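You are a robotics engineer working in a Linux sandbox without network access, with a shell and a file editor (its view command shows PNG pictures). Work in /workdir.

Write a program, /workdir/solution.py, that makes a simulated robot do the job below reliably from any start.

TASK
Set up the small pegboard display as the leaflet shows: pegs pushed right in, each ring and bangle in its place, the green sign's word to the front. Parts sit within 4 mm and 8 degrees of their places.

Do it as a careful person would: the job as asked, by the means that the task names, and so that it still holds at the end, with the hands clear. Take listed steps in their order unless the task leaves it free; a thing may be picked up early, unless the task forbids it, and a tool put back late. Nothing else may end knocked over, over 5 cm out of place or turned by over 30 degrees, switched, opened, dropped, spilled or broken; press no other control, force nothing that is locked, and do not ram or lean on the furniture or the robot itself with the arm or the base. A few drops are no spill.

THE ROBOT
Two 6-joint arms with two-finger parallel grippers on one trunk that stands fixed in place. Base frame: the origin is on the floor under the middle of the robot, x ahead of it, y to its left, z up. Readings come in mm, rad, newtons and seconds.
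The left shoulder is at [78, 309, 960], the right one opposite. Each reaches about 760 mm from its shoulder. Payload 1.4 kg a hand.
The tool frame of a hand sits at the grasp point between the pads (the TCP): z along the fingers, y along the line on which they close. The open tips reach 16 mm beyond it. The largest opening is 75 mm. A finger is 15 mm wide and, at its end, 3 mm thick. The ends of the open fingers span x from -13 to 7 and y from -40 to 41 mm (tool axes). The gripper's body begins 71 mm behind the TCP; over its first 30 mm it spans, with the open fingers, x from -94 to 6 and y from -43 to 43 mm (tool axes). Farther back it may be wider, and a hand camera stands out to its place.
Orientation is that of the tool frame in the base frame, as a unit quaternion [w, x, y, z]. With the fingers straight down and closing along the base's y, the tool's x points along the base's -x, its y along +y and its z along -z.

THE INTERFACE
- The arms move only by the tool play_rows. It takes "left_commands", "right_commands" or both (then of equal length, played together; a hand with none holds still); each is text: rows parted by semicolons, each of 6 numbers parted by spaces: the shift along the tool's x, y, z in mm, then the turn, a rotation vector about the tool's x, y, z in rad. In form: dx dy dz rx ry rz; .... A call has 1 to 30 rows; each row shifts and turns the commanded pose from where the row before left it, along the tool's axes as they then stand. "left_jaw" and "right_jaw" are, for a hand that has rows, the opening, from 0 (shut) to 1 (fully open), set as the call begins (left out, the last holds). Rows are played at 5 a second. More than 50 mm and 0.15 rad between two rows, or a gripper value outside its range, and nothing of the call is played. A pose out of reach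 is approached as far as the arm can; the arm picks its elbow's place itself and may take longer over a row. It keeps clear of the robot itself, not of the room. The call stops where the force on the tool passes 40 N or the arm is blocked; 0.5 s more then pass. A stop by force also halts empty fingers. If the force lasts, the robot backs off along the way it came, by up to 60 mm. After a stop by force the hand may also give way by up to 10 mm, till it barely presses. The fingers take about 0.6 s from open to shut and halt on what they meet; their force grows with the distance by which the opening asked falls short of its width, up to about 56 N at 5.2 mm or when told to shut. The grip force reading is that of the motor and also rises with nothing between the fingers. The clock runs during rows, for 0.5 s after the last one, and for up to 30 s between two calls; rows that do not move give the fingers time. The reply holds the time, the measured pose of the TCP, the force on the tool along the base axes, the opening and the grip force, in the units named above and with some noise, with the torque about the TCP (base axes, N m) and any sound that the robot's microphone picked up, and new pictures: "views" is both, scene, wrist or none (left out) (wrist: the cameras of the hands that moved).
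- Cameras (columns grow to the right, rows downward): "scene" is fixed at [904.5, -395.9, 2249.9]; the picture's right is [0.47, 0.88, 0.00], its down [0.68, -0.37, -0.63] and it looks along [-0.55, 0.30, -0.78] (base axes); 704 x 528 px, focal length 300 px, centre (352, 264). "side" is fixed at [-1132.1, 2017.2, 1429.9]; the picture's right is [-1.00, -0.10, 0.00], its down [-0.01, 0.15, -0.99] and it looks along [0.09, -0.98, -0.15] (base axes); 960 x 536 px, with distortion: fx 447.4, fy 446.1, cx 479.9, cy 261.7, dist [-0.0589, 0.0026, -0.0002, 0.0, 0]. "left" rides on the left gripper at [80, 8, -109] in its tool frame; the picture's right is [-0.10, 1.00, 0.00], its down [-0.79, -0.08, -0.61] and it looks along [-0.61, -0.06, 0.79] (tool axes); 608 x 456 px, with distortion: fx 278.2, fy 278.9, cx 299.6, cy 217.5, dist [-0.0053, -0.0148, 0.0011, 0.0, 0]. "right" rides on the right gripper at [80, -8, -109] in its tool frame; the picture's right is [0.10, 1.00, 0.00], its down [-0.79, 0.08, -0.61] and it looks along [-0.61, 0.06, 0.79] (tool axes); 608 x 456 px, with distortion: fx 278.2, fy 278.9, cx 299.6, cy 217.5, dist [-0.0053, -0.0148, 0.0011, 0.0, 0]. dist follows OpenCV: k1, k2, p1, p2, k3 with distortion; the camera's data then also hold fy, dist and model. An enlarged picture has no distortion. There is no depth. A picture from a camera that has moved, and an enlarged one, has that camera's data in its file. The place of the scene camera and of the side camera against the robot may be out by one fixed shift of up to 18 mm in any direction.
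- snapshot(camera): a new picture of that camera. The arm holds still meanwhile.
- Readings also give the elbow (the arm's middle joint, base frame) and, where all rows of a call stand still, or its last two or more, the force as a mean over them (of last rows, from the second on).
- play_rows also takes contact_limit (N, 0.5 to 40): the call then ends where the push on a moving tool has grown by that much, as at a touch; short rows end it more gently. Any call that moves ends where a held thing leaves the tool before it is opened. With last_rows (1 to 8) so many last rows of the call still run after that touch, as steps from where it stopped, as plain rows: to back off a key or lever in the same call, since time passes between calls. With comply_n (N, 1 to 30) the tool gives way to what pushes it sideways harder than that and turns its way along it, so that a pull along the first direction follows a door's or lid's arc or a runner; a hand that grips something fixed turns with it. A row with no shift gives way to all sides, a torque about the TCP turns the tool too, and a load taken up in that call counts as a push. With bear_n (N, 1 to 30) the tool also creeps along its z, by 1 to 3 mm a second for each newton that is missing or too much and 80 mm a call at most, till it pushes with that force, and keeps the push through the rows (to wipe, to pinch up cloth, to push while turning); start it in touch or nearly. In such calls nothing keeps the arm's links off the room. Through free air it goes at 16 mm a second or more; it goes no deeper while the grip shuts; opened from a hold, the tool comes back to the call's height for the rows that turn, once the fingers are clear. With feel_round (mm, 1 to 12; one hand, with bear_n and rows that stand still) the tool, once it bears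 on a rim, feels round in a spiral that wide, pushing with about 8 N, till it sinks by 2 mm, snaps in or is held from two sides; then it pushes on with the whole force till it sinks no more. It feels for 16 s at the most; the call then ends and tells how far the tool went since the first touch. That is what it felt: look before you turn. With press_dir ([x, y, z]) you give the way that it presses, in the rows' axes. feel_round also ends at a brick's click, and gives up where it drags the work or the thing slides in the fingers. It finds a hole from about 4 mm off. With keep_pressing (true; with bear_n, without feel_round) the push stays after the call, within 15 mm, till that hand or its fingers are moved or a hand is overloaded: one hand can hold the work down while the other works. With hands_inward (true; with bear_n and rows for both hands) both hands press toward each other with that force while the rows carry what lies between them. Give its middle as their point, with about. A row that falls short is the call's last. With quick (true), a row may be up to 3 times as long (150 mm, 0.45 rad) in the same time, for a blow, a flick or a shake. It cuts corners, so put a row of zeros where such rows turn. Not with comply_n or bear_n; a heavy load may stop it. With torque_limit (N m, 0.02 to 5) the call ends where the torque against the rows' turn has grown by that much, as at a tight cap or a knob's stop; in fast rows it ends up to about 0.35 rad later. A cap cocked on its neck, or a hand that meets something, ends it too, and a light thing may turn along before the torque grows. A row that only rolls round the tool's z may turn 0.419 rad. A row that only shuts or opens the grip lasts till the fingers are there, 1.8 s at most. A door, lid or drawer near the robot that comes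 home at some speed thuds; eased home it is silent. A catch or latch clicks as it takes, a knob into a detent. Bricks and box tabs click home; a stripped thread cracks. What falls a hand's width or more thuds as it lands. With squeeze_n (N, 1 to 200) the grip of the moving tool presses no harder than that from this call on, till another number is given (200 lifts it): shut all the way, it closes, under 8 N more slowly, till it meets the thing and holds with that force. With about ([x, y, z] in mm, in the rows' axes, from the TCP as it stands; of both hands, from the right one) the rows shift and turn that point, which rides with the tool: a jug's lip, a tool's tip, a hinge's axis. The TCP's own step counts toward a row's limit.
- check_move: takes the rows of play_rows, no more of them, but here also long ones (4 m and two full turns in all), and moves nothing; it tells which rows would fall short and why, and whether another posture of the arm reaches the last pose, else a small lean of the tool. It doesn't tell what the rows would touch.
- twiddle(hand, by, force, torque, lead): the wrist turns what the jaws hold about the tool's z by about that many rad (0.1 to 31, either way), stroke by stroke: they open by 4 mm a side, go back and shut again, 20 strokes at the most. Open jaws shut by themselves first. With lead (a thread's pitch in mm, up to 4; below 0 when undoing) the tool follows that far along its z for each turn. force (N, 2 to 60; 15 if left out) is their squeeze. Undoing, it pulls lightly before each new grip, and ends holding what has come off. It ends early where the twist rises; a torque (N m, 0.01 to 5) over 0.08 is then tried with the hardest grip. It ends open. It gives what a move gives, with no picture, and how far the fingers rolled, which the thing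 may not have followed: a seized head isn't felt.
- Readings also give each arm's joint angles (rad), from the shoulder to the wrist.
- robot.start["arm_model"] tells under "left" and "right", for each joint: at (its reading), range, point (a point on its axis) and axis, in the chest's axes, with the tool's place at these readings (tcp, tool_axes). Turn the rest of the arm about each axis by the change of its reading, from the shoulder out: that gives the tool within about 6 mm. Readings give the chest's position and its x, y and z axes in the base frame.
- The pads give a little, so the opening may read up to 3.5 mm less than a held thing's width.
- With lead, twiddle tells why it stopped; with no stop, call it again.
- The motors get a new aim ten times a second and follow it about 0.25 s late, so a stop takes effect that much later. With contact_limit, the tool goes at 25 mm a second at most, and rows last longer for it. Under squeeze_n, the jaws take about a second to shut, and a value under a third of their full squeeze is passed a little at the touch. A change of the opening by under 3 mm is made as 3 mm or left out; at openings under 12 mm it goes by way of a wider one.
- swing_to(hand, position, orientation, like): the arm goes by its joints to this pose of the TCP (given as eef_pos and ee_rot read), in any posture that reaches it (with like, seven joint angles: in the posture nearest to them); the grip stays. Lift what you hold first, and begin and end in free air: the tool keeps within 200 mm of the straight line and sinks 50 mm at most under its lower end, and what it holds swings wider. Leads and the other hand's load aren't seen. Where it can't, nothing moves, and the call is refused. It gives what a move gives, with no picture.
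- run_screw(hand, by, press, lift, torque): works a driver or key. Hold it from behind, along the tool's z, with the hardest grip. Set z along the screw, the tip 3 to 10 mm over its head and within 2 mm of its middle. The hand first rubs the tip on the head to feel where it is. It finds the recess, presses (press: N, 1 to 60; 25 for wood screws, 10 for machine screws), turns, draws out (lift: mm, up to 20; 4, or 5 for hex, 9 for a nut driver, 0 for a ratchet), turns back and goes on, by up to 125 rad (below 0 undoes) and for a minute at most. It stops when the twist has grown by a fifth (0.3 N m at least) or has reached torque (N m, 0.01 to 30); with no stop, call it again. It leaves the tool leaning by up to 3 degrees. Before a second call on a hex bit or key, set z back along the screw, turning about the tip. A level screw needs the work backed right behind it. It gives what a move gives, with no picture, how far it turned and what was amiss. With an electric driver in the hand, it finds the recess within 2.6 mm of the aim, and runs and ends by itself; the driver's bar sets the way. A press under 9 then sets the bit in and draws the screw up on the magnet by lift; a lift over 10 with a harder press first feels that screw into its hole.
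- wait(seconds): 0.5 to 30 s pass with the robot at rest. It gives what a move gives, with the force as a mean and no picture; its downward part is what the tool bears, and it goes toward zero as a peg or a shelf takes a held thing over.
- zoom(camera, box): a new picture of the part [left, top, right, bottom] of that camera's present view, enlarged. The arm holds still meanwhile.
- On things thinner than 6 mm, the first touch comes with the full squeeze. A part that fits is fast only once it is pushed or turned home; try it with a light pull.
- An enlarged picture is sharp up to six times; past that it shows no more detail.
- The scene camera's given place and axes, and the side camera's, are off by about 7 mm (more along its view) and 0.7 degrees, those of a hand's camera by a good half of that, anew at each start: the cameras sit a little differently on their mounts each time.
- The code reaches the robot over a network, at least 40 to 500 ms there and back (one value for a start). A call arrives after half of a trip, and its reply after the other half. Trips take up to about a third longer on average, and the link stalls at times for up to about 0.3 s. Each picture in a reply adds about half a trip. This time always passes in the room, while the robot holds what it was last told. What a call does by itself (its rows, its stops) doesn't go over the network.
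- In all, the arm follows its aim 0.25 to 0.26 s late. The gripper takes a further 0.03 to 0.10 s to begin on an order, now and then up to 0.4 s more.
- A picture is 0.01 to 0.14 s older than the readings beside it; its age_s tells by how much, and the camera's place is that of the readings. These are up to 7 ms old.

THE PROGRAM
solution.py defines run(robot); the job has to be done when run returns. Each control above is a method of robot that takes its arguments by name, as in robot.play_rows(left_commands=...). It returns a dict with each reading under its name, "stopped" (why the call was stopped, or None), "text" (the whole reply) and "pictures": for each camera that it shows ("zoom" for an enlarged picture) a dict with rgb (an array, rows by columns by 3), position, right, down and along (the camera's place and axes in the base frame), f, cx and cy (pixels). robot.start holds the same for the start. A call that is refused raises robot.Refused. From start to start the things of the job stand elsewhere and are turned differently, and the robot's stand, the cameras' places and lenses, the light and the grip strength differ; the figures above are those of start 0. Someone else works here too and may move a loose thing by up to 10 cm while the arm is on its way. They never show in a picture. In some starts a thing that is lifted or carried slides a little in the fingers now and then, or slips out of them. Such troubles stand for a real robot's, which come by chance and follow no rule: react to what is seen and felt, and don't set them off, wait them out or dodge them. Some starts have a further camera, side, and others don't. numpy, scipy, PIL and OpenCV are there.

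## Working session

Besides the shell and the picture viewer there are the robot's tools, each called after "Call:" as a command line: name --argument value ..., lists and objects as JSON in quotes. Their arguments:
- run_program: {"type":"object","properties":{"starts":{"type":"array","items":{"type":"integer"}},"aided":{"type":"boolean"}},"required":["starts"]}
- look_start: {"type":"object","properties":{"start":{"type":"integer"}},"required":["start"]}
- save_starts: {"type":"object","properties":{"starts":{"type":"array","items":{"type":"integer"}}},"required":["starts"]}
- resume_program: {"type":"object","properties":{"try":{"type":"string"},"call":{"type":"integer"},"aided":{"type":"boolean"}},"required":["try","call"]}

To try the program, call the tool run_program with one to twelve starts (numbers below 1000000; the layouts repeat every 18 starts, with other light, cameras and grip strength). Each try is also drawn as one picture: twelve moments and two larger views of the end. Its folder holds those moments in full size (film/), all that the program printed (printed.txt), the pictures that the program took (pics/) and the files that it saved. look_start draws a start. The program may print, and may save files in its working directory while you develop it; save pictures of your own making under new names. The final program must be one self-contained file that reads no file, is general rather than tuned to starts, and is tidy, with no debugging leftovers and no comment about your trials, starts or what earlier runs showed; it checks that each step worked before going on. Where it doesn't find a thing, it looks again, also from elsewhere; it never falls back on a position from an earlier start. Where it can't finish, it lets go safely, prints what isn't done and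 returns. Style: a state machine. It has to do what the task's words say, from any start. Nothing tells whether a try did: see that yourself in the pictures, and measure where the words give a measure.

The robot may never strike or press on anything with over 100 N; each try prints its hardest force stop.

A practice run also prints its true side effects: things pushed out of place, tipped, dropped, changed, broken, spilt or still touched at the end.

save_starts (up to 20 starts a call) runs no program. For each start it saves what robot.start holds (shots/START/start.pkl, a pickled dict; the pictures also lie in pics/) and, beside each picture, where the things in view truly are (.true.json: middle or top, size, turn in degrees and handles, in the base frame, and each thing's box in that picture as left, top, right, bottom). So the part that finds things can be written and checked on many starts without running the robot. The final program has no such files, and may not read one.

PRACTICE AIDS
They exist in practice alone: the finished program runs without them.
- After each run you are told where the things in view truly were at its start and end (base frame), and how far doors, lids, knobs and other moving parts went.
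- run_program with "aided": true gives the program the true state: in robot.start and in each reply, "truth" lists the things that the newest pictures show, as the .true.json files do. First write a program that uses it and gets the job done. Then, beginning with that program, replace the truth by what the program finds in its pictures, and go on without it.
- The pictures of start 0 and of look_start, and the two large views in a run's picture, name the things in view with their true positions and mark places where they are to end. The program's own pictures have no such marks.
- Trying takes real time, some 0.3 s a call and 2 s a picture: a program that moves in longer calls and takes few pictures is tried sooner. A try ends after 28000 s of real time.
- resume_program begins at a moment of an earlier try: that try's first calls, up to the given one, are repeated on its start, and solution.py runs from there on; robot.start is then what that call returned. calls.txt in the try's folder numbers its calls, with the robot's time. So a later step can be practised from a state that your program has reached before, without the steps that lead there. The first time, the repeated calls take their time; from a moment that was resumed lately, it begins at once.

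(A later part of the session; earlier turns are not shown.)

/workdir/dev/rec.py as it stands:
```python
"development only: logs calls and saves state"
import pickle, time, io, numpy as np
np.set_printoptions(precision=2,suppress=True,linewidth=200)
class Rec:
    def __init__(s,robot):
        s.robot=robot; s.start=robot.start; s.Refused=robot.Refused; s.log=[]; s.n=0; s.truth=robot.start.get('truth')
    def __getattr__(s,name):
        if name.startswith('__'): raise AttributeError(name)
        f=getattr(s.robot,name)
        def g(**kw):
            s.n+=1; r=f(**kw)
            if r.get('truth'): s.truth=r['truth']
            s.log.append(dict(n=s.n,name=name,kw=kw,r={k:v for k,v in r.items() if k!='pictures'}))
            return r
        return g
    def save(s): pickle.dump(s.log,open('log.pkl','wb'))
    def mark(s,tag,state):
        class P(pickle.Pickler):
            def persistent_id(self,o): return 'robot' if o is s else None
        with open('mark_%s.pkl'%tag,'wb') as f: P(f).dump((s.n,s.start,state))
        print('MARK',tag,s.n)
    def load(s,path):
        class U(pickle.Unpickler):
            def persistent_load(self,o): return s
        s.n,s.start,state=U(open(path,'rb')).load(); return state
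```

```bash
cd /workdir; cat dev/job.py; cat dev/dbg.py
```

```text
from act import *
from enum import Enum, auto
#BEGIN


# ---------------------------------------------------------------- the job

SURVEY = {
    "right": [[-0.34, -0.23, 2.52, 0.54, 0.75, 1.67], [0.59, 0.58, 1.29, 0.74, 1.14, 1.46],
              [1.01, 0.34, 1.33, 1.12, 1.49, 0.37], [0.29, 0.54, 1.17, 1.2, 1.81, -0.19],
              [0.88, 0.69, 0.84, 1.11, 1.96, -1.36], [0.56, 0.32, 1.38, 1.26, 2.06, -1.69],
              [1.35, -0.16, 2.02, 1.26, 2.31, -1.6], [1.34, -0.8, 2.34, 0.92, 2.13, -1.59],
              [1.1, 0.21, 2.22, 0.79, 2.3, -1.15], [1.24, 0.33, 2.3, -0.3, 2.42, -1.72],
              [0.72, 0.09, 2.54, -0.3, 2.03, -1.58], [0.4, -0.3, 2.2, 0.6, 1.57, 0.0]],
    "left": [[0.39, -0.24, 2.05, 0.85, 2.32, -1.57], [0.22, 0.09, 1.68, 1.29, 2.26, -1.71],
             [-0.62, 0.72, 0.9, 0.99, 1.86, -1.77], [-0.85, 0.55, 1.0, 1.27, 1.69, 0.12],
             [-0.16, 0.28, 1.16, 1.33, 1.53, 0.3], [-1.4, 0.34, 1.31, 1.33, 1.03, 1.41],
             [-0.87, 0.57, 1.12, 0.8, 1.27, 1.72], [-1.3, 0.21, 1.67, 1.27, 0.93, 1.53],
             [-1.12, 0.48, 2.11, -0.05, 0.72, 1.59], [-1.4, 0.1, 2.35, -0.2, 1.0, 1.3],
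             [-1.32, -0.5, 2.25, 1.13, 0.77, 1.6], [-0.7, -0.5, 2.0, 0.9, 1.57, 0.0]]}
# Until the bench has been seen, the arms keep out of where low things, the board and the leaflet may stand.
UNSEEN = [Box(shift(665, 0, 750), (535, 1000, 50)), Box(shift(515, 325, 845), (315, 175, 145)),
          Box(shift(885, 0, 840), (315, 1000, 140))]
PATIENCE = 6


def parked(arm):
    return np.array([0.6 * arm.sign, -0.6, 1.9, 1.2, np.pi / 2, 0])


class Goal:
    """Where a thing is to go: a pose on another thing or on the bench; final if the leaflet shows it there."""

    def __init__(self, thing, host, local, final=True):
        self.thing, self.host, self.local, self.final = thing, host, local, final
        self.done, self.troubles = False, 0

    @property
    def place(self):
        return self.local if self.host is None else self.host.pose @ self.local

    def station(self, board):
        return destination(self.thing, self.place, board) if self.final else lying(self.thing, self.place)

    def misfit(self):
        """Distance (mm) and angle (degrees) of the thing from its place."""
        off = inv(self.place) @ self.thing.pose
        if isinstance(self.thing.shape, Turned):
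            angle = np.degrees(np.arccos(min(abs(off[2, 2]) if self.thing.shape.bore else off[2, 2], 1)))
        else:
            angle = min(np.degrees(np.linalg.norm(log((off @ like)[:3, :3]))) for like in self.thing.likes())
        return np.linalg.norm(off[:3, 3]), angle


def leaflet(bench):
    """The steps of the leaflet in their order."""
    board, cones, rings = bench.board, bench.all("cone"), bench.all("ring")
    rings = min(rings, rings[::-1], key=lambda r: sum(np.sum((a.pose - b.pose)[:3, 3] ** 2) for a, b in zip(r, cones)))
    return ([Goal(board, bench.foot, SEAT)]
            + [Goal(peg, board, peg_place(hole)) for peg, hole in zip(bench.all("peg"), PEG_HOLES)]
            + [Goal(bench.shelf, board, SHELF_PLACE)]
            + [goal for ring, cone, recess in zip(rings, cones, RECESSES)
               for goal in (Goal(ring, cone, RING_PLACE), Goal(cone, bench.shelf, recess))]
            + [Goal(bangle, board, bangle_place(bangle.kind)) for bangle in bench.all("bangle")]
            + [Goal(bench.sign, board, SIGN_PLACE)])


class State(Enum):
    SURVEY = auto()
    PREPARE = auto()
    SLIDE = auto()
    CHOOSE = auto()
    PICK = auto()
    CARRY = auto()
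    HAND_OVER = auto()
    PLACE = auto()
    RECOVER = auto()
    SEARCH = auto()
    INSPECT = auto()
    FINISH = auto()


class Job:
    """The state machine. Each state is the method of its name and returns the next state."""

    def __init__(self, robot):
        self.arms = left, right = [Arm(robot, "left"), Arm(robot, "right")]
        left.other, right.other = right, left
        self.bench, self.steps = None, []
        self.step = self.goal = self.like = self.meeting = self.trouble = self.missing = None
        self.course, self.aside, self.prepared, self.slides = None, None, False, 0
        self.exits = {left: [], right: []}

    def run(self, state=State.SURVEY):
        while state is not None:
            state = self.enter(state)

    def enter(self, state):
        try:
            return getattr(self, state.name.lower())()
        except Trouble as trouble:
            print("%s: %s" % (state.name.lower(), trouble))
            self.trouble = trouble
            return State.RECOVER

    # ------------------------------------------------------------ helpers of the states

    def withdraw(self, arm):
        """Backs out of a tight place by the way that was noted on coming in."""
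        exits, self.exits[arm] = self.exits[arm], []
        for T in exits:
            move(arm, T)

    def park(self, arm):
        self.withdraw(arm)
        if np.abs(arm.q - parked(arm)).max() > 0.15:
            arm.go(parked(arm), self.bench.solids())

    def travel(self, arm, goal):
        """Takes an arm, with what it holds, by a free way to a pose or posture."""
        held = next((t for t in self.bench.things if t.holder is arm), None)
        self.withdraw(arm)
        if not any(t.holder is arm.other for t in self.bench.things):
            self.park(arm.other)
        upright = held.local[:3, 2] if held and held.kind in ("cone", "board") else None
        arm.go(goal, self.bench.solids(), 20.0 if held is self.bench.board else 35.0, upright=upright)

    def planned_board(self):
        """The pose that the board has or will have in the foot."""
        if self.bench.board.carrier is self.bench.foot:
            return self.bench.board.pose
        return (self.bench.foot.pose if self.course is None else standing(self.course[-1])) @ SEAT

    def later(self, thing):
        """The solids that will be there when a thing's turn comes."""
        bench, solids = self.bench, []
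        F = self.planned_board() @ inv(SEAT)
        parts = [(bench.foot, F)] + display(bench, F)
        turn_of = next(k for k, (t, _) in enumerate(parts) if t is thing or t.kind == "cone" == ("cone" if thing.kind == "ring" else ""))
        for t, T in parts[:turn_of]:
            solids += t.solids(T)
        return solids + bench.solids(thing, *(t for t, _ in parts[:turn_of]))

    def transfer(self):
        thing = self.step.thing
        if self.aside is None:
            return Transfer(self.bench, self.arms, thing, self.step.station(self.planned_board()))
        B = self.planned_board()
        T = next((T for t, T in display(self.bench, B @ inv(SEAT)) if t is thing), self.step.place)
        return Transfer(self.bench, self.arms, thing, destination(thing, T, B), self.later(thing))

    def approach(self, arm, thing, grip, station, like):
        """Brings the open hand round a thing, looking at it on the way; tells whether it had stayed in its place."""
        self.withdraw(arm)
        arm.escape(self.bench.solids())
        arm.grip(grip.opening, rows=2)
        for hover in (1, 0):
            before, stops = thing.pose, station().backed(station().poses[like] @ grip.pose)
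            if hover:
                self.travel(arm, stops[hover])
            else:
                move(arm, stops[hover])
            self.exits[arm] = list(stops[1:])
            if not sight(self.bench, thing, [picture(arm, around(thing, 40 if hover else 15))]):
                raise Lost(thing)
            if np.linalg.norm(thing.pose[:3, 3] - before[:3, 3]) > 7:
                return False
        tool = station().poses[like] @ grip.pose
        self.exits[arm] = list(station().backed(tool))
        back = unit(self.exits[arm][0][:3, 3] - tool[:3, 3])
        if thing.kind == "foot":
            close_in(arm, moved(tool, 8 * back), 2 * back)
            move(arm, tool, 4.0, learn=0)
        else:
            close_in(arm, tool, 3 * back)
        return True

    def inspect_hand(self, thing):
        """Measures how a thing sits in the hand. The board is too near the hand's camera for that."""
        view = picture(thing.holder, around(thing, 10))
        if not holds(thing.holder, thing.grip):
            raise Lost(thing)
        if thing is not self.bench.board and not sight(self.bench, thing, [view]):
            sight(self.bench, thing, [view], 14.0)
        bear(self.bench, thing)

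    def watchers(self, arm, goal):
        """The hands whose cameras show a thing at its place; the other hand is brought there if it is needed."""
        if not goal.final or goal.thing.kind not in ("board", "sign"):
            return [arm]
        point = apply(goal.place, (0, 0, -60) if goal.thing.kind == "board" else (0, 0, -30))
        direction = goal.place[:3, :3] @ (-1, 0.4 * arm.other.sign, 0.5 if goal.thing.kind == "board" else 0.1)
        q = vantage(arm.other, point, direction, 290.0, self.bench.solids(), [])
        if q is None:
            raise Trouble("the other hand cannot see the %s" % goal.thing.kind)
        arm.other.go(q, self.bench.solids())
        return [arm.other] + [arm] * (goal.thing.kind == "sign")

    def observe(self, viewer, goal):
        """Measures a thing near its place and the thing that it goes on, both in one picture."""
        thing, host, bench = goal.thing, goal.host, self.bench
        points = np.vstack([around(thing, 8), apply(goal.place, CORNERS * (thing.shape.half + 8))])
        if host is bench.board:
            points = np.vstack([points, apply(host.pose, CORNERS * [9, 55, 55] + goal.local[:3, 3] * [0, 1, 1])])
        view = picture(viewer, points)
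        if thing.holder and not holds(thing.holder, thing.grip):
            raise Lost(thing)
        if host is bench.shelf:
            sight(bench, bench.board, [view])
        if host is not None and not sight(bench, host, [view]):
            raise Lost(host)
        if not sight(bench, thing, [view]) and not sight(bench, thing, [view], 14.0):
            raise Lost(thing)
        if thing.holder:
            bear(bench, thing)

    # ------------------------------------------------------------ the states

    def survey(self):
        left, right = self.arms
        left.follow([left.q - [0, 0.3, 0, 0, 0, 0]])
        left.go(parked(left), UNSEEN)
        views = []
        for arm in (right, left):
            for q in SURVEY[arm.name]:
                arm.go(q, UNSEEN)
                views.append(picture(arm))
            arm.go(parked(arm), UNSEEN)
        calibrate(views)
        balance(views)
        self.bench = Bench([Thing(kind, T) for kind, T in inventory(views)], views)
        self.steps = leaflet(self.bench)
        for arm in self.arms:
            arm.postures = easy_postures(arm)
        return State.PREPARE

    def prepare(self):
        """Gets the foot to where the arms reach all of the display, and fetches what the display would shut in."""
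        bench = self.bench
        self.step, self.aside = self.steps[0], None
        if awkwardness(bench, self.arms, bench.foot.pose) > 2.2 + 0.2 * self.slides:
            corners, blocking = foot_plan(bench, self.arms)
            self.course = np.vstack([corners[0]] + [sweep(a, b)[1:] for a, b in zip(corners, corners[1:])])
            if not blocking:
                return State.SLIDE
            thing, keep_out = blocking[0], [Box(F, FOOT.half + 10) for F in standing(self.course[::-2])]
        else:
            self.course, keep_out = None, []
            thing = next((s.thing for s in self.steps if s.thing.kind != "board" and self.shut_in(s.thing)), None)
            if thing is None:
                self.prepared = True
                return State.CHOOSE
        self.step, self.aside = next(s for s in self.steps if s.thing is thing), keep_out
        return State.PICK

    def shut_in(self, thing):
        """Whether the hands will not get at a thing once the parts before it are mounted."""
        solids, (station, grips) = self.later(thing), source(self.bench, thing)
        costs = [min(rate(arm, grips, station, solids).min() for arm in self.arms)]
        if thing.kind == "cone":
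            station = Station(thing.pose @ RING_PLACE @ thing.likes(), [45 * UP])
            costs.append(min(rate(arm, GRIPS["ring"], station, solids).min() for arm in self.arms))
        return max(costs) > 3.5

    def slide(self):
        bench, foot = self.bench, self.bench.foot
        self.slides += 1
        arm, grip, n = stroke(bench, self.arms, self.course)
        if arm is None:
            raise Trouble("no hand can slide the foot")
        if self.approach(arm, foot, grip, lambda: Station(foot.pose, [0 * UP]), 0):
            arm.grip(0)
            if holds(arm, grip):
                drag(arm, foot, grip, self.course[:n])
            unload(arm)
            arm.grip(grip.opening)
            self.exits[arm] = [moved(arm.pose, d) for d in ABOVE]
            self.withdraw(arm)
            if not sight(bench, foot, [picture(arm)], 14.0):
                raise Lost(foot)
        return State.PREPARE

    def choose(self):
        if not self.prepared:
            return State.PREPARE
        self.step, self.aside = next((s for s in self.steps if not s.done and s.troubles < PATIENCE), None), None
        return State.INSPECT if self.step is None else State.PICK

    def pick(self):
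        bench, thing, plan = self.bench, self.step.thing, self.transfer()
        cost, arm, grip, like = plan.pick() if self.aside is None else (np.inf, None, None, None)
        if arm is None:
            cost, arm, grip, like = plan.pick(plan.rests(self.aside))
        if arm is None:
            raise Trouble("no hand can take the %s" % thing.kind)
        if not self.approach(arm, thing, grip, lambda: source(bench, thing)[0], like):
            return State.PICK
        station = source(bench, thing)[0]
        arm.grip(0)
        if not holds(arm, grip):
            arm.grip(grip.opening)
            raise Lost(thing)
        attach(bench, thing, station.poses[like], arm, grip)
        self.exits[arm] = [moved(arm.pose, d) for d in station.way]
        self.withdraw(arm)
        return State.CARRY

    def carry(self):
        """Measures how the thing sits in the hand and decides how it gets on from there."""
        bench, thing, plan = self.bench, self.step.thing, self.transfer()
        arm = thing.holder
        self.inspect_hand(thing)
        grip = Grip(inv(thing.local), thing.grip.opening, thing.grip.width, places=thing.grip.places)
        if self.aside is None:
            costs = plan.placing(arm, [grip])[0]
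            if np.isfinite(costs.min()):
                self.goal, self.like = self.step, int(costs.argmin())
                return State.PLACE
            cost, *self.meeting = plan.handing(arm, grip)
            if np.isfinite(cost):
                return State.HAND_OVER
        rests = plan.rests(self.aside)
        costs = rate(arm, [grip], rests, plan.solids)[0]
        if np.isinf(costs.min()):
            raise Trouble("the %s cannot be set down" % thing.kind)
        T = rests.poses[costs.argmin()]
        host = bench.shelf if thing.kind == "cone" and T[2, 3] > TABLE + 60 else None
        self.goal, self.like = Goal(thing, host, T if host is None else inv(host.pose) @ T, False), 0
        return State.PLACE

    def hand_over(self):
        bench, thing, (posture, grip) = self.bench, self.step.thing, self.meeting
        giver, taker = thing.holder, thing.holder.other
        self.travel(giver, posture)
        self.inspect_hand(thing)
        tool = thing.pose @ grip.pose
        taker.grip(grip.opening, rows=2)
        self.travel(taker, tool @ shift(z=-55))
        self.exits[taker] = [tool @ shift(z=-55)]
        if not sight(bench, thing, [picture(taker, around(thing, 10))]):
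            raise Lost(thing)
        tool = thing.pose @ grip.pose
        close_in(taker, tool, -3 * tool[:3, 2], 1.0)
        taker.grip(0)
        if not holds(taker, grip):
            taker.grip(grip.opening)
            raise Trouble("the other hand misses the %s" % thing.kind)
        opening, self.exits[taker] = thing.grip.opening, []
        attach(bench, thing, thing.pose, taker, grip)
        unload(giver)
        giver.grip(opening)
        self.exits[giver] = [giver.pose @ shift(z=-55)]
        self.park(giver)
        return State.CARRY

    def place(self):
        bench, goal, thing = self.bench, self.goal, self.goal.thing
        arm = thing.holder

        def station():
            return goal.station(self.planned_board())

        def stops():
            return [moved(station().poses[self.like] @ inv(thing.local), d) for d in station().way]

        self.travel(arm, stops()[1])
        viewers = self.watchers(arm, goal)
        self.observe(viewers[0], goal)
        self.exits[arm] = stops()[1:]
        move(arm, stops()[0])
        for viewer in viewers:
            self.observe(viewer, goal)
        self.exits[arm] = stops()
        place = station().poses[self.like]
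        if goal.final and thing is bench.board:
            seat_board(arm, thing, place)
        elif goal.final and thing is bench.sign:
            seat_sign(arm, thing, place)
        elif goal.final and thing.kind == "peg":
            seat_peg(bench, arm, thing, lambda: station().poses[self.like])
        else:
            lower(arm, thing, place, {"ring": 8.0, "shelf": 6.0}.get(thing.kind, 4.0))
        unload(arm)
        arm.rest()
        thing.put(station().poses[self.like] if goal.final else thing.pose, goal.host)
        self.exits[arm] = list(station().backed(arm.pose))
        arm.grip(thing.grip.opening)
        if goal.final and thing.kind == "peg":
            press_peg(bench, arm, thing, thing.pose)
        self.withdraw(arm)
        self.observe(viewers[0], goal)
        if goal.final:
            distance, angle = goal.misfit()
            if distance > 3.0 or angle > 6.0:
                raise Trouble("the %s is off by %.1f mm and %.0f degrees" % (thing.kind, distance, angle))
            goal.done = True
        return State.CHOOSE

    def recover(self):
        """Backs out, and goes on from where the thing now is."""
        self.step.troubles += 1
        thing = self.step.thing
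        arm = thing.holder
        if arm:
            arm.rest(2)
            if not holds(arm, thing.grip):
                unload(arm)
                thing.put(thing.pose)
                self.trouble = Lost(thing)
        for arm in self.arms:
            self.withdraw(arm)
        if self.step.troubles >= PATIENCE:
            return State.FINISH
        if isinstance(self.trouble, Lost) and not self.trouble.thing.holder:
            self.missing = self.trouble.thing
            return State.SEARCH
        return State.CARRY if thing.holder else State.CHOOSE

    def search(self):
        bench = self.bench
        thing = bench.foot if self.missing.carrier is bench.foot else self.missing
        middle = np.r_[thing.pose[:2, 3], TABLE + 20]
        area = tuple(middle[[0, 0, 1, 1]] + np.array([-1, 1, -1, 1]) * (130 + thing.shape.half.max()))
        free = [arm for arm in self.arms if not any(t.holder is arm for t in bench.things)]
        arm, views = min(free, key=lambda a: np.linalg.norm(a.base[:3, 3] - middle)), []
        rise = 0.4 if thing is bench.board else 1
        for direction in ((-0.3, 0, 1), (-0.6, -0.7, rise), (-0.6, 0.7, rise), (0, -1, rise)):
            q = vantage(arm, middle, direction, 260.0, bench.solids(), bench.screens(thing))
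            if q is not None:
                self.travel(arm, q)
                views.append(picture(arm))
                if len(views) > 1 and relocate(bench, thing, views, area):
                    self.prepared &= thing is not bench.foot or bench.board.carrier is not None
                    return State.CARRY if self.step.thing.holder else State.CHOOSE
        raise Lost(thing)

    def inspect(self):
        return State.FINISH

    def finish(self):
        for arm in self.arms:
            self.park(arm)
        for step in self.steps:
            if not step.done:
                print("not done: the %s is not in its place" % step.thing.kind)


def run(robot):
    Job(robot).run()
"development only: logs, marks and resumes"
import sys,os,time,pickle,traceback,json,glob; sys.path.insert(0,'/workdir/tmp')
import core,see,find,plan,act,job
from job import *
from rec import Rec
G=type('G',(),dict(E=None,robot=None,job=None,t0=time.time(),pic=0,stop=None,fits=[]))
SAVE_SIGHTS=True
NAME={'foot':'display foot','board':'small pegboard','shelf':'ring shelf','peg':'display peg','cone':'ring cone','ring':'wide band ring','bangle':'resin bangle','sign':'header sign'}
def P(*a):
    with open('log.txt','a') as f: print('[%d]'%G.robot.n,*a,file=f)
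def truth_of(thing,T=None):
    T=thing.pose if T is None else T
    c=[t for t in (G.robot.truth or []) if t['name']==NAME[thing.family] and 'centre' in t]
    if not c or G.E is None: return None
    p=apply(G.E,T[:3,3]); t=min(c,key=lambda t:np.linalg.norm(p-t['centre']))
    return t,p-t['centre']
def align(bench):
    src=[];dst=[]; G.E=np.eye(4)
    f=truth_of(bench.foot)
    if f is None: G.E=None; return
    G.E=pose(p=-f[1])
    for it in range(3):
        src=[];dst=[]
        for th in bench.things:
            r=truth_of(th)
            if r is not None and np.linalg.norm(r[1])<(16,6,3)[it] and th.kind!='board': src.append(th.pose[:3,3]); dst.append(r[0]['centre'])
        if len(src)<3: return
        src=np.array(src);dst=np.array(dst); a=src-src.mean(0); b=dst-dst.mean(0)
        R=turn('z',np.degrees(np.arctan2((a[:,0]*b[:,1]-a[:,1]*b[:,0]).sum(),(a[:,:2]*b[:,:2]).sum())))
        G.E=pose(p=dst.mean(0)*[1,1,0])@R@pose(p=-src.mean(0)*[1,1,0])
    P('aligned',len(src),np.abs(apply(G.E,src)-dst).max(0))
_fit=see.fit
def fit_(*a,**k):
    f=_fit(*a,**k); G.fits=G.fits[-8:]+[(f,a)]; return f
act.fit=sys.modules['find'].fit=fit_
_sight=act.sight
def sight_(bench,thing,views,*a,**k):
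    T0=thing.pose; G.fits=[]; ok=_sight(bench,thing,views,*a,**k); f,args=min(G.fits,key=lambda x:np.abs(x[0].pose-thing.pose).sum()); r=truth_of(thing,f.pose); v=views[-1]
    fr=thing.holder.pose if thing.holder else np.eye(4)
    d=fr[:3,:3].T@(f.pose[:3,3]-T0[:3,3]); w=np.degrees(fr[:3,:3].T@log(f.pose[:3,:3]@T0[:3,:3].T))
    P('  sight',thing.kind,'held' if thing.holder else '','' if ok else 'FAILED','sup %.2f n %d'%(f.support,f.seen),'d',d.round(1),w.round(1),'' if r is None else 'err %s'%r[1].round(1))
    if not hasattr(v,'im'): v.im=v.rgb[...,::-1].copy(); v.no=G.robot.n
    p,px,n,b=outline(thing.shape,f.pose,v,args[6] if len(args)>6 else ())
    for u in px: cv2.circle(v.im,(int(u[0]*8),int(u[1]*8)),8,(0,0,255) if thing.holder else (0,255,0),-1,cv2.LINE_AA,3)
    cv2.imwrite('s%04d.jpg'%v.no,v.im)
    if SAVE_SIGHTS:
        import copy,types
        w=copy.copy(v); w.arm=types.SimpleNamespace(grey=v.arm.grey,name=v.arm.name); w.blurs={}; del w.im
        w.rgb=cv2.imencode('.png',v.rgb,[cv2.IMWRITE_PNG_COMPRESSION,1])[1]; w.open=cv2.imencode('.png',v.open)[1]
        os.makedirs('sights',exist_ok=True)
        pickle.dump(dict(view=w,kind=thing.kind,args=args[:3]+(None,)+args[4:],pose=f.pose,held=bool(thing.holder),truth=r and r[0],E=G.E),open('sights/%d_%s.pkl'%(v.no,thing.kind),'wb'))
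    return ok
act.sight=job.sight=sight_
_entered=act.entered
def entered_(peg,view,d):
    r=_entered(peg,view,d); P('  entered',d,r,apply(inv(G.job.goal.place),apply(peg.pose,(0,0,39)))-[0,0,21.5]); return r
act.entered=entered_
_settle=Arm.settle
def settle_(s,*a,**k):
    n=G.robot.n; r=_settle(s,*a,**k); P('  settle %.2f in %d'%(r,G.robot.n-n)); return r
Arm.settle=settle_
_take=Arm.take
def take_(s,r):
    x=[l for l in r['text'].split('\n') if l.strip() and not l.startswith(('clock','left_','right_','chest','head','truth')) and 'joints allow' not in l]
    if r['stopped'] or x: P('  !',s.name,r['stopped'],' '.join(x)[:300])
    return _take(s,r)
Arm.take=take_
_grip=Arm.grip
def grip_(s,gap,*a,**k):
    _grip(s,gap,*a,**k)
    if gap==0: P('  grip',s.name,s.gap)
Arm.grip=grip_
def statics(j): return (j.bench.clutter+[a.postures for a in j.arms]) if j.bench else []
def mark(j,state):
    if j.bench is None: return
    st=statics(j)
    if not os.path.exists('static.pkl'): pickle.dump((st,G.robot.start),open('static.pkl','wb'))
    class Pk(pickle.Pickler):
        def persistent_id(s,o):
            if o is G.robot: return 'robot'
            for k,x in enumerate(st):
                if o is x: return k
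    for a in j.arms: a.reply=None
    os.makedirs('marks',exist_ok=True)
    f='marks/%d.pkl'%G.robot.n
    if not os.path.exists(f): Pk(open(f,'wb')).dump((j,state,G.E))
def unmark(folder,call,robot=None):
    st,start=pickle.load(open(folder+'/static.pkl','rb'))
    class U(pickle.Unpickler):
        def persistent_load(s,o): return robot if o=='robot' else st[o]
    j,state,E=U(open('%s/marks/%d.pkl'%(folder,call),'rb')).load()
    for t in j.bench.things: t.shape=KINDS[t.kind][0]
    return j,state,E,start
_enter=Job.enter
def enter_(j,state):
    mark(j,state); t=time.process_time()
    if G.stop and G.stop(j,state): return None
    P(state.name,j.step.thing.kind if j.step else '','%.0fs'%(time.time()-G.t0))
    n=_enter(j,state)
    if n is State.RECOVER: P('  TROUBLE',j.trouble,[f.name for f in traceback.extract_tb(j.trouble.__traceback__)][1:]); j.trouble.__traceback__=None
    if state is State.SURVEY and j.bench: align(j.bench); P('foot',spot_of(j.bench.foot.pose))
    th=j.step.thing if j.step else None
    if state is State.PICK and th.holder: P('  by',th.holder.name,[g.pose.round(3).tolist() for g in GRIPS[th.family]].index(th.grip.pose.round(3).tolist()))
    if state is State.PLACE and j.goal.final and not th.holder: P('  misfit %.1f mm %.1f deg'%j.goal.misfit())
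    if state is State.SLIDE: P('  foot',spot_of(j.bench.foot.pose),'goal',j.course[-1])
    return n
Job.enter=enter_
def begin(robot,stop=None):
    G.robot=Rec(robot); G.stop=stop; G.job=Job(G.robot)
    try: G.job.run()
    finally: G.robot.save()
def resume(robot,folder,call,stop=None,before=None):
    G.robot=Rec(robot); G.stop=stop
    G.job,state,G.E,G.robot.start=unmark('/workdir/runs/'+folder,call,G.robot); G.robot.n=call
    if before: state=before(G.job) or state
    try: G.job.run(state)
    finally: G.robot.save()
```

```bash
cd /workdir; cat dev/see.py dev/find.py
```

```text
from cal import *
#BEGIN


# ---------------------------------------------------------------- shapes of the parts

def circle(centre, u, v, radius, n):
    """Points and tangents of a circle in the plane of the unit vectors u and v."""
    a = (np.arange(n) + 0.5)[:, None] * 2 * np.pi / n
    return centre + radius * (np.cos(a) * u + np.sin(a) * v), np.cos(a) * v - np.sin(a) * u


class Block:
    """A box about its middle, less some boxes (middle, half size) and bores (middle, axis, radius, half length)."""

    def __init__(self, size, cuts=(), bores=(), spacing=4.0):
        self.half, self.bores = np.array(size) / 2, bores
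        self.cuts = [(np.array(c, float), np.array(h, float)) for c, h in cuts]
        points, tangents = [], []
        for middle, half in [(np.zeros(3), self.half)] + self.cuts:
            low, high = np.maximum(middle - half, -self.half), np.minimum(middle + half, self.half)
            for k, (along, u, v) in enumerate(np.roll(np.eye(3), -k, 0) for k in range(3)):
                n = max(3, int((high - low)[k] / spacing))
                line = (low[k] + (high - low)[k] * (np.arange(n) + 0.5) / n)[:, None] * along
                for corner in (a * u + b * v for a in (low, high) for b in (low, high)):
                    around = sum(self.inside(line + corner + 0.2 * (a * u + b * v)) * 1 for a in (-1, 1) for b in (-1, 1))
                    points.append((line + corner)[around % 2 == 1])
                    tangents.append(np.tile(along, (len(points[-1]), 1)))
        for middle, axis, radius, length in bores:
            along, u, v = np.roll(np.eye(3), -axis, 0)
            for end in (-1, 1):
                if abs(middle[axis] + end * length) >= self.half[axis]:
                    centre = np.array(middle) * (1 - along) + end * along * self.half
                    for found, part in zip((points, tangents), circle(centre, u, v, radius, 12 + int(radius))):
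                        found.append(part)
        self.points, self.tangents = np.vstack(points), np.vstack(tangents)

    def inside(self, p):
        solid = np.all(np.abs(p) < self.half, -1)
        for middle, half in self.cuts:
            solid &= np.any(np.abs(p - middle) > half, -1)
        candidates = p[solid]
        kept = np.ones(len(candidates), bool)
        for middle, axis, radius, length in self.bores:
            d = (candidates - middle) ** 2
            kept &= (d[:, axis] > length ** 2) | (d.sum(1) - d[:, axis] > radius ** 2)
        solid[solid] = kept
        return solid

    def edges(self, eye):
        return self.points, self.tangents, np.ones(len(self.points), bool)


class Turned:
    """A body turned about z, from its outline of (radius, z) with z rising; it may have a bore."""

    def __init__(self, outline, bore=0.0, creases=()):
        self.r, self.z = np.array(outline, float).T
        self.bore, self.half = bore, np.array([self.r.max(), self.r.max(), self.z.max()])
        rims = list(outline) + ([(bore, self.z[0]), (bore, self.z[-1])] if bore else [])
        circles = [circle([0, 0, z], np.eye(3)[0], np.eye(3)[1], r, 28 + int(r)) for r, z in rims]
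        self.points, self.tangents = (np.vstack(part) for part in zip(*circles))
        self.sharp = np.concatenate([[k in creases or k >= len(outline)] * len(c[0]) for k, c in enumerate(circles)])

    def inside(self, p):
        r = np.hypot(p[..., 0], p[..., 1])
        return (r < np.interp(p[..., 2], self.z, self.r, 0, 0)) & (r > self.bore)

    def edges(self, eye):
        z = np.arange(self.z[0] + 0.4, self.z[-1], 1.5)
        r = np.interp(z, self.z, self.r)
        slope = (np.interp(z + 0.05, self.z, self.r) - r) / 0.05
        c = (r - slope * (z - eye[2])) / max(np.hypot(eye[0], eye[1]), 1e-6)
        z, r, slope, c = (np.tile(v[np.abs(c) < 1], 2) for v in (z, r, slope, c))
        a = np.arctan2(eye[1], eye[0]) + np.arccos(c) * np.repeat([-1, 1], len(c) // 2)
        points = np.c_[r * np.cos(a), r * np.sin(a), z]
        tangents = unit(np.c_[slope * np.cos(a), slope * np.sin(a), np.ones(len(a))])
        return np.vstack([self.points, points]), np.vstack([self.tangents, tangents]), np.r_[self.sharp, z > 1e9]


HOLES = {(row, column): np.array([0.0, 90.0 - 45 * column, 82.5 - 45 * row]) for row in range(4) for column in range(5)}
FOOT = Block((125, 300, 34), [((8.25, 0, 17), (9.4, 130.7, 28))], spacing=5.0)
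BOARD = Block((18, 260, 235), bores=[(h, 0, 5.0, 10) for h in HOLES.values()], spacing=8.0)
SHELF = Block((50, 140, 17), [((0, y, -8.5), (30, 7.7, 7)) for y in (-45, 45)],
              [((0, y, 8.5), 2, 15.8, 3) for y in (-36, 36)], 3.0)
SIGN = Block((31.5, 140, 44), [((0, 0, -22), (9.5, 80, 12))], spacing=3.0)
PEG = Turned([(6.3, -39), (9, -36), (9, -32), (7, -30.2), (7, 21.3), (4.9, 21.5), (4.9, 37.4), (3.6, 38.8)], 0, (0, 1, 2))
CONE = Turned([(13, -24), (14, -22.5), (14, -20), (4.2, 21.5), (2.8, 23.5), (1, 24)])
RING = Turned([(10.6, -4.5), (11.4, -2.2), (11.4, 2.2), (10.6, 4.5)], 9.0, (3, 0))
BANGLE = Turned([(34, -8), (36.3, -4.5), (37, 0), (36.3, 4.5), (34, 8)], 31.0)


# ---------------------------------------------------------------- fitting a shape to pictures

def tint(rgb):
    """Brightness, redness and blueness, as logarithms."""
    r, g, b = np.moveaxis(np.log(np.asarray(rgb, np.float32) + 8), -1, 0)
    return np.stack([(r + g + b) / 3, r - g, b - g], -1)


# Hue and its tolerance in degrees, least and greatest saturation, against the grey of the mat.
COLOURS = {"foot": (-58, 14, 0.36, 0.8), "board": (-60, 22, 0.09, 0.27), "peg": (-51, 9, 0.36, 0.85),
           "pine": (-63, 12, 0.25, 0.7), "shelf": (-39, 12, 0.2, 0.55), "cone": (146, 18, 0.22, 2.0),
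           "gold": (-62, 14, 0.15, 0.8), "orange": (-61, 12, 0.55, 3.0), "pink": (22, 16, 0.25, 3.0),
           "purple": (58, 16, 0.3, 3.0), "teal": (-175, 16, 0.3, 3.0), "green": (-148, 18, 0.15, 2.0)}


def likeness(tints, colour):
    hue, tolerance, least, most = COLOURS[colour]
    off = wrap(np.arctan2(tints[..., 2], tints[..., 1]) - np.radians(hue)) / np.radians(tolerance)
    saturation = np.maximum(np.hypot(tints[..., 1], tints[..., 2]), 1e-3)
    return 1 / (1 + off ** 4) / (1 + (least / saturation) ** 8) / (1 + (saturation / most) ** 8)


def balance(views):
    """Takes each camera's grey from the mat."""
    grid = ground(220, 700, -350, 250, 6, TABLE)
    for arm in {v.arm for v in views}:
        tints = np.vstack([tint(v.sample(v.rgb, grid))[v.sample(v.open, grid) > 250] for v in views if v.arm is arm])
        bins, counts = np.unique((tints[:, 1:] / 0.04).round(), axis=0, return_counts=True)
        arm.grey = np.median(tints[np.abs(tints[:, 1:] - 0.04 * bins[counts.argmax()]).max(1) < 0.06], 0)


def hidden(eye, points, boxes):
    return np.any([box.hides(eye, points) for box in boxes] + [np.zeros(len(points), bool)], 0)


def outline(shape, T, view, boxes):
    """Visible edge points of a shape: places, pixels, normals in the picture, and whether they bound the shape."""
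    eye = apply(inv(T), view.eye)
    points, tangents, sharp = shape.edges(eye)
    world = apply(T, points)
    pixels = view.project(world)
    keep = np.all((pixels > 3) & (pixels < view.size - 4), 1) & ~hidden(view.eye, world, boxes)
    keep[keep] = view.open[tuple(pixels[keep].astype(int).T[::-1])] > 0
    back = unit(eye - points)
    keep &= np.linalg.norm(np.cross(back, tangents), axis=1) > 0.25
    points, tangents, sharp, back = points[keep], tangents[keep], sharp[keep], back[keep]
    across = unit(np.cross(back, tangents))
    steps = np.geomspace(0.4, 2 * shape.half.max(), 16)[:, None, None]
    front = np.array([shape.inside(points + s * 0.2 * across + steps * back).any(0) for s in (-1, 1)])
    behind = np.array([shape.inside(points + s * 0.2 * across - np.r_[0 * steps[:1], steps] * back).any(0) for s in (-1, 1)])
    body = front | behind
    bound = body[0] != body[1]
    keep = bound | (sharp & ~front.all(0) & body[0])
    across *= np.where(body[1] & bound, -1, 1)[:, None]
    points, across, tangents = points[keep], across[keep], tangents[keep]
    pixels = view.project(apply(T, points))
    along = unit(view.project(apply(T, points + 0.1 * tangents)) - pixels)
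    normals = along[:, ::-1] * [1, -1]
    normals *= np.sign((normals * (view.project(apply(T, points + 0.1 * across)) - pixels)).sum(1))[:, None]
    return points, pixels, normals, bound[keep]


def edge_candidates(view, colour, pixels, normals, bound, reach):
    """Offsets (px) and strengths of the colour edges on each normal within the reach."""
    step = max(0.7, reach / 28)
    s = np.arange(-int(reach / step) - 4, int(reach / step) + 5) * step
    image = view.blurred(step * 0.7)
    lines = 0
    for side in (-1.2 * step, 0, 1.2 * step):
        at = ((pixels + side * normals[:, ::-1] * [1, -1])[:, None] + s[:, None] * normals[:, None]).astype(np.float32)
        lines = lines + cv2.remap(image, at[..., 0], at[..., 1], cv2.INTER_LINEAR, borderMode=cv2.BORDER_REPLICATE) / 3
    change = np.linalg.norm(lines[:, 2:] - lines[:, :-2], axis=-1)
    like = np.maximum(likeness(tint(lines) - view.arm.grey, colour), 0.7 * (colour == "board") * (lines.min(-1) > 215))
    peak, before, after = change[:, 3:-3], change[:, 2:-4], change[:, 4:-2]
    offsets = s[4:-4] + step * 0.5 * (before - after) / np.minimum(before + after - 2 * peak, -1e-6) * (peak >= before) * (peak > after)
    inner, outer = np.maximum(like[:, :-8], like[:, 2:-6]), like[:, 8:]
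    belongs = np.where(bound[:, None], 0.3 * inner + 0.7 * np.clip(inner - outer, 0, 1), 0.6 * np.maximum(inner, outer))
    contrast = peak / (lines[:, 4:-4].mean(-1) + 40)
    strength = contrast ** 2 / (contrast ** 2 + 0.07 ** 2) * (belongs + 0.03) * (peak >= before) * (peak > after)
    return offsets, strength


class Fit:
    """A fitted pose, the share of the outline that the pictures bear out, and how much outline was in view."""

    def __init__(self, T, support, seen, spread):
        self.pose, self.support, self.seen, self.spread = T, support, seen, spread


def fit(shape, colour, start, views, freedom, reach=6.0, boxes=(), frame=None):
    """Moves a shape from its starting pose until its edges lie on those of the pictures.

    freedom: standard deviations (mm, degrees) of the pose along and about the axes of the frame.
    A seventh unknown lets the whole outline swell or shrink, as bright parts of a picture spill over dark ones."""
    frame = start if frame is None else frame
    prior = np.diag(1 / np.r_[freedom[:3], np.radians(freedom[3:]), 0.4] ** 2)
    axes, T, total = frame[:3, :3], start, np.zeros(6)
    for search in (reach, reach / 2, min(reach / 4, 1.5), 0.0):
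        pivot = apply(T @ inv(start), frame[:3, 3])
        rows, candidates = [], []
        for view in views:
            points, pixels, normals, bound = outline(shape, T, view, boxes)
            if len(points) < 5:
                continue
            world = apply(T, points)
            slope = np.stack([((view.project(world + 0.1 * a) - pixels) * normals).sum(1) / 0.1 for a in np.eye(3)], 1)
            scale = np.median(np.linalg.norm(slope, axis=1))
            grain = max(0.8, 0.14 * scale)
            wide = max(search * scale, 4 * grain)
            offsets, strength = edge_candidates(view, colour, pixels, normals, bound, wide)
            best = np.argsort(-strength, 1)[:, :5]
            rows.append(np.c_[slope @ axes, np.cross(world - pivot, slope) @ axes, bound] / grain)
            candidates.append([np.take_along_axis(offsets, best, 1) / grain, np.take_along_axis(strength, best, 1),
                               np.full((len(points), 1), wide / grain)])
        if not rows:
            return Fit(start, 0.0, 0, np.array(freedom, float))
        J = np.vstack(rows)
        offsets, strength, wide = (np.vstack(part) for part in zip(*candidates))
        step = np.zeros(7)
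        for narrow in np.geomspace(0.5, 0.18, 10):
            sigma = np.maximum(wide * narrow, 0.9)
            weight = strength * np.exp(-0.5 * ((offsets - (J @ step)[:, None]) / sigma) ** 2)
            share = weight / (weight.sum(1, keepdims=True) + 0.12)
            w = share.sum(1) / sigma[:, 0] ** 2 / 4
            aim = (share * offsets).sum(1) / (share.sum(1) + 1e-9)
            H = J.T @ (J * w[:, None]) + prior
            step = np.linalg.solve(H, J.T @ (w * aim) - prior @ np.r_[total, 0])
        total += step[:6]
        T = pose(rot(axes @ step[3:6]), pivot + axes @ step[:3]) @ pose(p=-pivot) @ T
    near = np.abs(offsets - (J @ step)[:, None]) < 2
    spread = np.sqrt(np.diag(np.linalg.inv(H)))[:6] * [1, 1, 1, 57.3, 57.3, 57.3]
    return Fit(T, float(np.mean((strength * near).max(1) > 0.2)), len(J), spread)
from see import *
#BEGIN


# ---------------------------------------------------------------- finding the parts

FLAT = np.eye(4)
# Shape, colour, period of the turn about the vertical in degrees, and the ways it may lie: (orientation, height).
KINDS = {"foot": (FOOT, "foot", 180, [(FLAT, 17.0)]),
         "board": (BOARD, "board", 180, [(FLAT, 125.0)]),
         "shelf": (SHELF, "shelf", 180, [(FLAT, 8.5)]),
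         "sign": (SIGN, "green", 180, [(FLAT, 22.0)]),
         "peg": (PEG, "peg", 360, [(turn("y", 90), 19.0)]),
         "cone": (CONE, "cone", 0, [(FLAT, 24.0)]),
         "ring": (RING, "gold", 0, [(FLAT, 4.5)])}
KINDS.update({colour: (BANGLE, colour, 0, [(FLAT, 8.0)]) for colour in ("orange", "teal", "pink", "purple")})
COUNTS = {"peg": 6, "cone": 2, "ring": 2}
BENCH = (160, 860, -480, 520)
CELL = 2.0


def votes(picture, grid, views, boxes=(), steep=2):
    """Mean, over the views that see them, of a picture's values at the points of a grid."""
    total, weights = 0.0, 0.0
    for view in views:
        weight = (view.sample(view.open, grid) > 250) * np.abs(unit(grid - view.eye)[..., 2]) ** steep
        if len(boxes):
            weight[weight > 0] *= ~hidden(view.eye, grid[weight > 0], boxes)
        if weight.any():
            total, weights = total + weight * view.sample(picture(view), grid), weights + weight
    return (total / (weights + 0.012 * len(views)) + 0 * grid[..., 0]).astype(np.float32)


def coloured(colour):
    return lambda view: likeness(tint(view.blurred(0.5)) - view.arm.grey, colour).astype(np.float32)


def holed(view):
    """Dark spots on the board's colour."""
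    image = view.blurred(1.0)
    closed = cv2.morphologyEx(image, cv2.MORPH_CLOSE, np.ones((17, 17), np.uint8))
    around = cv2.erode(likeness(tint(closed) - view.arm.grey, "board"), np.ones((9, 9), np.uint8))
    return (np.clip((tint(closed) - tint(image))[..., 0] / 0.3, 0, 1) * around).astype(np.float32)


def stencil(shape, T):
    """Weights that score a shape's outline from above: positive on it, negative round it."""
    n = int((np.linalg.norm(shape.half) + 10) / CELL)
    grid = ground(-n * CELL, n * CELL + 1, -n * CELL, n * CELL + 1, CELL, 0)
    body = np.any([shape.inside(apply(inv(T), grid + z * UP)) for z in (-0.7 * shape.half.min(), 0, 3)], 0)
    away = cv2.distanceTransform(np.uint8(~body), cv2.DIST_L2, 3) * CELL
    rim = (away > 2.5) & (away < 9)
    return (body / body.sum() - rim / rim.sum()).astype(np.float32)


def peaks(scores, poses, grid, count, half):
    """The best poses by a stack of score maps, one map for each orientation."""
    best, which, found = scores.max(0), scores.argmax(0), []
    for _ in range(count):
        at = np.unravel_index(best.argmax(), best.shape)
        found.append((float(best[at]), moved(poses[which[at]], grid[at] * [1, 1, 0])))
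        best[Box(found[-1][1], half).distance(grid + found[-1][1][2, 3] * UP) < 12] = -1
    return found


def guesses(kind, views, area, count, boxes=()):
    """Rough poses of things of a kind within an area of the bench, with their scores."""
    shape, colour, period, ways = KINDS[kind]
    grid = ground(*area, CELL, 0)
    scores, poses = [], []
    for way, height in ways:
        turns = [shift(z=TABLE + height) @ turn("z", yaw) @ way for yaw in np.arange(-period / 2, period / 2 + 1e-6, 4)]
        if kind == "board":
            heights = {hole[2] for hole in HOLES.values()}
            maps = [votes(holed, grid + (TABLE + height + z) * UP, views, boxes, 0) for z in heights]
            vote = sum(cv2.GaussianBlur(cv2.dilate(m, np.ones((3, 3))), (0, 0), 2) for m in maps) / len(maps)
            for T in turns:
                steps = [(T[:3, :3] @ HOLES[0, column])[:2] / CELL for column in range(5)]
                scores.append(sum(np.roll(vote, step.round().astype(int), (0, 1)) for step in steps) / 5)
        else:
            level = TABLE + height + {"foot": 12, "sign": 16, "cone": -18}.get(kind, 1)
            vote = votes(coloured(colour), grid + level * UP, views, boxes)
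            scores += [cv2.filter2D(vote, -1, stencil(shape, pose(T[:3, :3])), borderType=cv2.BORDER_CONSTANT) for T in turns]
        poses += turns
    taken = np.any([box.distance(grid + (TABLE + 12) * UP) < 6 + shape.half.min() for box in boxes], 0)
    return peaks(np.array(scores) - taken, poses, grid, count, shape.half)


def refine(kind, T, views, boxes=(), reach=6.0, level=True):
    """Fits a thing that lies on the bench, from a rough pose."""
    shape, colour = KINDS[kind][:2]
    lift, lean = (1.0, 0.5) if level else (8.0, 2.0)
    freedom = [reach, reach, lift, lean, lean, 5.0]
    if kind == "board":
        return fit(shape, colour, T, views, [reach, reach, max(lift, 2), lean, 5.0, 5.0], reach, boxes)
    return fit(shape, colour, T, views, freedom, reach, boxes, pose(p=T[:3, 3]))


def find(kind, views, area=BENCH, count=1, boxes=(), level=True):
    """Fits of the things of a kind that the views show in an area, the most trustworthy first."""
    shape, fits = KINDS[kind][0], []
    for score, T in guesses(kind, views, area, count + 6, boxes):
        if score < 0.2 or len(fits) > count + 1 - sum(f.support > 0.8 for f in fits) // count:
            break
        starts = [T]
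        if kind in ("foot", "peg"):
            starts.append(moved(turn("z", 180) @ pose(T[:3, :3]), T[:3, 3]))
        if kind in ("sign", "shelf"):
            starts += [T @ shift(y=y) for y in (-10, 10)]
        if kind == "board":
            T = T @ shift(x=9 * np.sign(sum(T[:3, 0] @ (T[:3, 3] - v.eye) for v in views)))
            starts = [T @ shift(y=y) @ turn("y", lean) for y in (-45, 0, 45) for lean in (-3, 3)]
        best = max((refine(kind, S, views, boxes, 6.0 if level else 10.0, level) for S in starts), key=lambda f: f.support)
        best.score = score
        if not level or abs(best.pose[2, 3] - T[2, 3]) < 6:
            fits.append(best)
    fits.sort(key=lambda f: -f.support - f.score)
    return [f for n, f in enumerate(fits)
            if all(np.linalg.norm(f.pose[:3, 3] - g.pose[:3, 3]) > shape.half.min() + 8 for g in fits[:n])]


def reframe(M, views):
    """Moves the whole calibrated frame."""
    for arm in {v.arm for v in views}:
        arm.base = M @ arm.base
    for view in views:
        view.place()


def lettering(T, side, views, boxes):
    """Contrast of the print on one face of the sign; an unseen face gets a value between blank and printed."""
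    y, z = np.meshgrid(np.arange(-58.0, 59), np.arange(-9.0, 13))
    face = apply(T, np.stack([0 * y + side * SIGN.half[0], y, z], -1))
    total, weights = 0.027 * 0.005, 0.005
    for view in views:
        back = view.eye - face.mean((0, 1))
        detail = side * (back @ T[:3, 0]) / (back @ back) * view.f[0]
        seen = (view.sample(view.open, face) > 250) & ~hidden(view.eye, face.reshape(-1, 3), boxes).reshape(y.shape)
        if detail > 0.1 and seen.mean() > 0.6:
            light = tint(view.sample(view.rgb, face))[..., 0]
            marks = cv2.GaussianBlur(light - cv2.blur(light, (15, 1)), (0, 0), 1.3)
            total, weights = total + detail ** 2 * marks[seen].std(), weights + detail ** 2
    return total / weights


def level_by(things):
    """The move of the frame that puts fitted things (kind, pose) at their heights over a level bench."""
    points = np.array([T[:3, 3] for _, T in things])
    middle = points.mean(0)
    rows = np.c_[np.ones(len(points)), points[:, 1] - middle[1], middle[0] - points[:, 0]]
    short = TABLE + np.array([KINDS[kind][3][0][1] for kind, _ in things]) - points[:, 2]
    rise, *tilt = least_squares(lambda x: rows @ x - short, np.zeros(3), loss="cauchy", f_scale=0.7).x
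    return pose(rot(np.r_[tilt, 0]), middle + rise * UP) @ pose(p=-middle)


def inventory(views):
    """Levels the calibrated frame and finds the kit: a list of (kind, pose)."""
    feet = find("foot", views, level=False)
    if not feet:
        return []
    F = feet[0].pose
    reframe(shift(*F[:2, 3], TABLE + 17) @ turn("z", yaw_of(F)) @ inv(F), views)
    things, boxes = [], []
    for kind in KINDS:
        for found in find(kind, views, BENCH, COUNTS.get(kind, 1), boxes)[:COUNTS.get(kind, 1)]:
            if found.support > 0.45:
                things.append((kind, found.pose))
                boxes += [Box(found.pose, KINDS[kind][0].half)] * (kind in ("foot", "board"))

    def refined(level):
        return [(kind, refine(kind, T, views, boxes * (kind not in ("foot", "board")), 3.0, level).pose) for kind, T in things]

    M = level_by([thing for thing in refined(False) if thing[0] != "board"])
    reframe(M, views)
    things, boxes = [(kind, M @ T) for kind, T in things], [Box(M @ box.pose, box.half) for box in boxes]
    return [(kind, faced(T, views, boxes) if kind == "sign" else T) for kind, T in refined(True)]


def faced(T, views, boxes):
    """The pose of the sign, turned so that its word is on the front face."""
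    return T @ turn("z", 180) if lettering(T, 1, views, boxes) > lettering(T, -1, views, boxes) else T


def matted(view):
    tints = tint(view.blurred(1.0)) - view.arm.grey
    return np.float32((np.hypot(tints[..., 1], tints[..., 2]) < 0.075) & (tints[..., 0] < 0.22))
```

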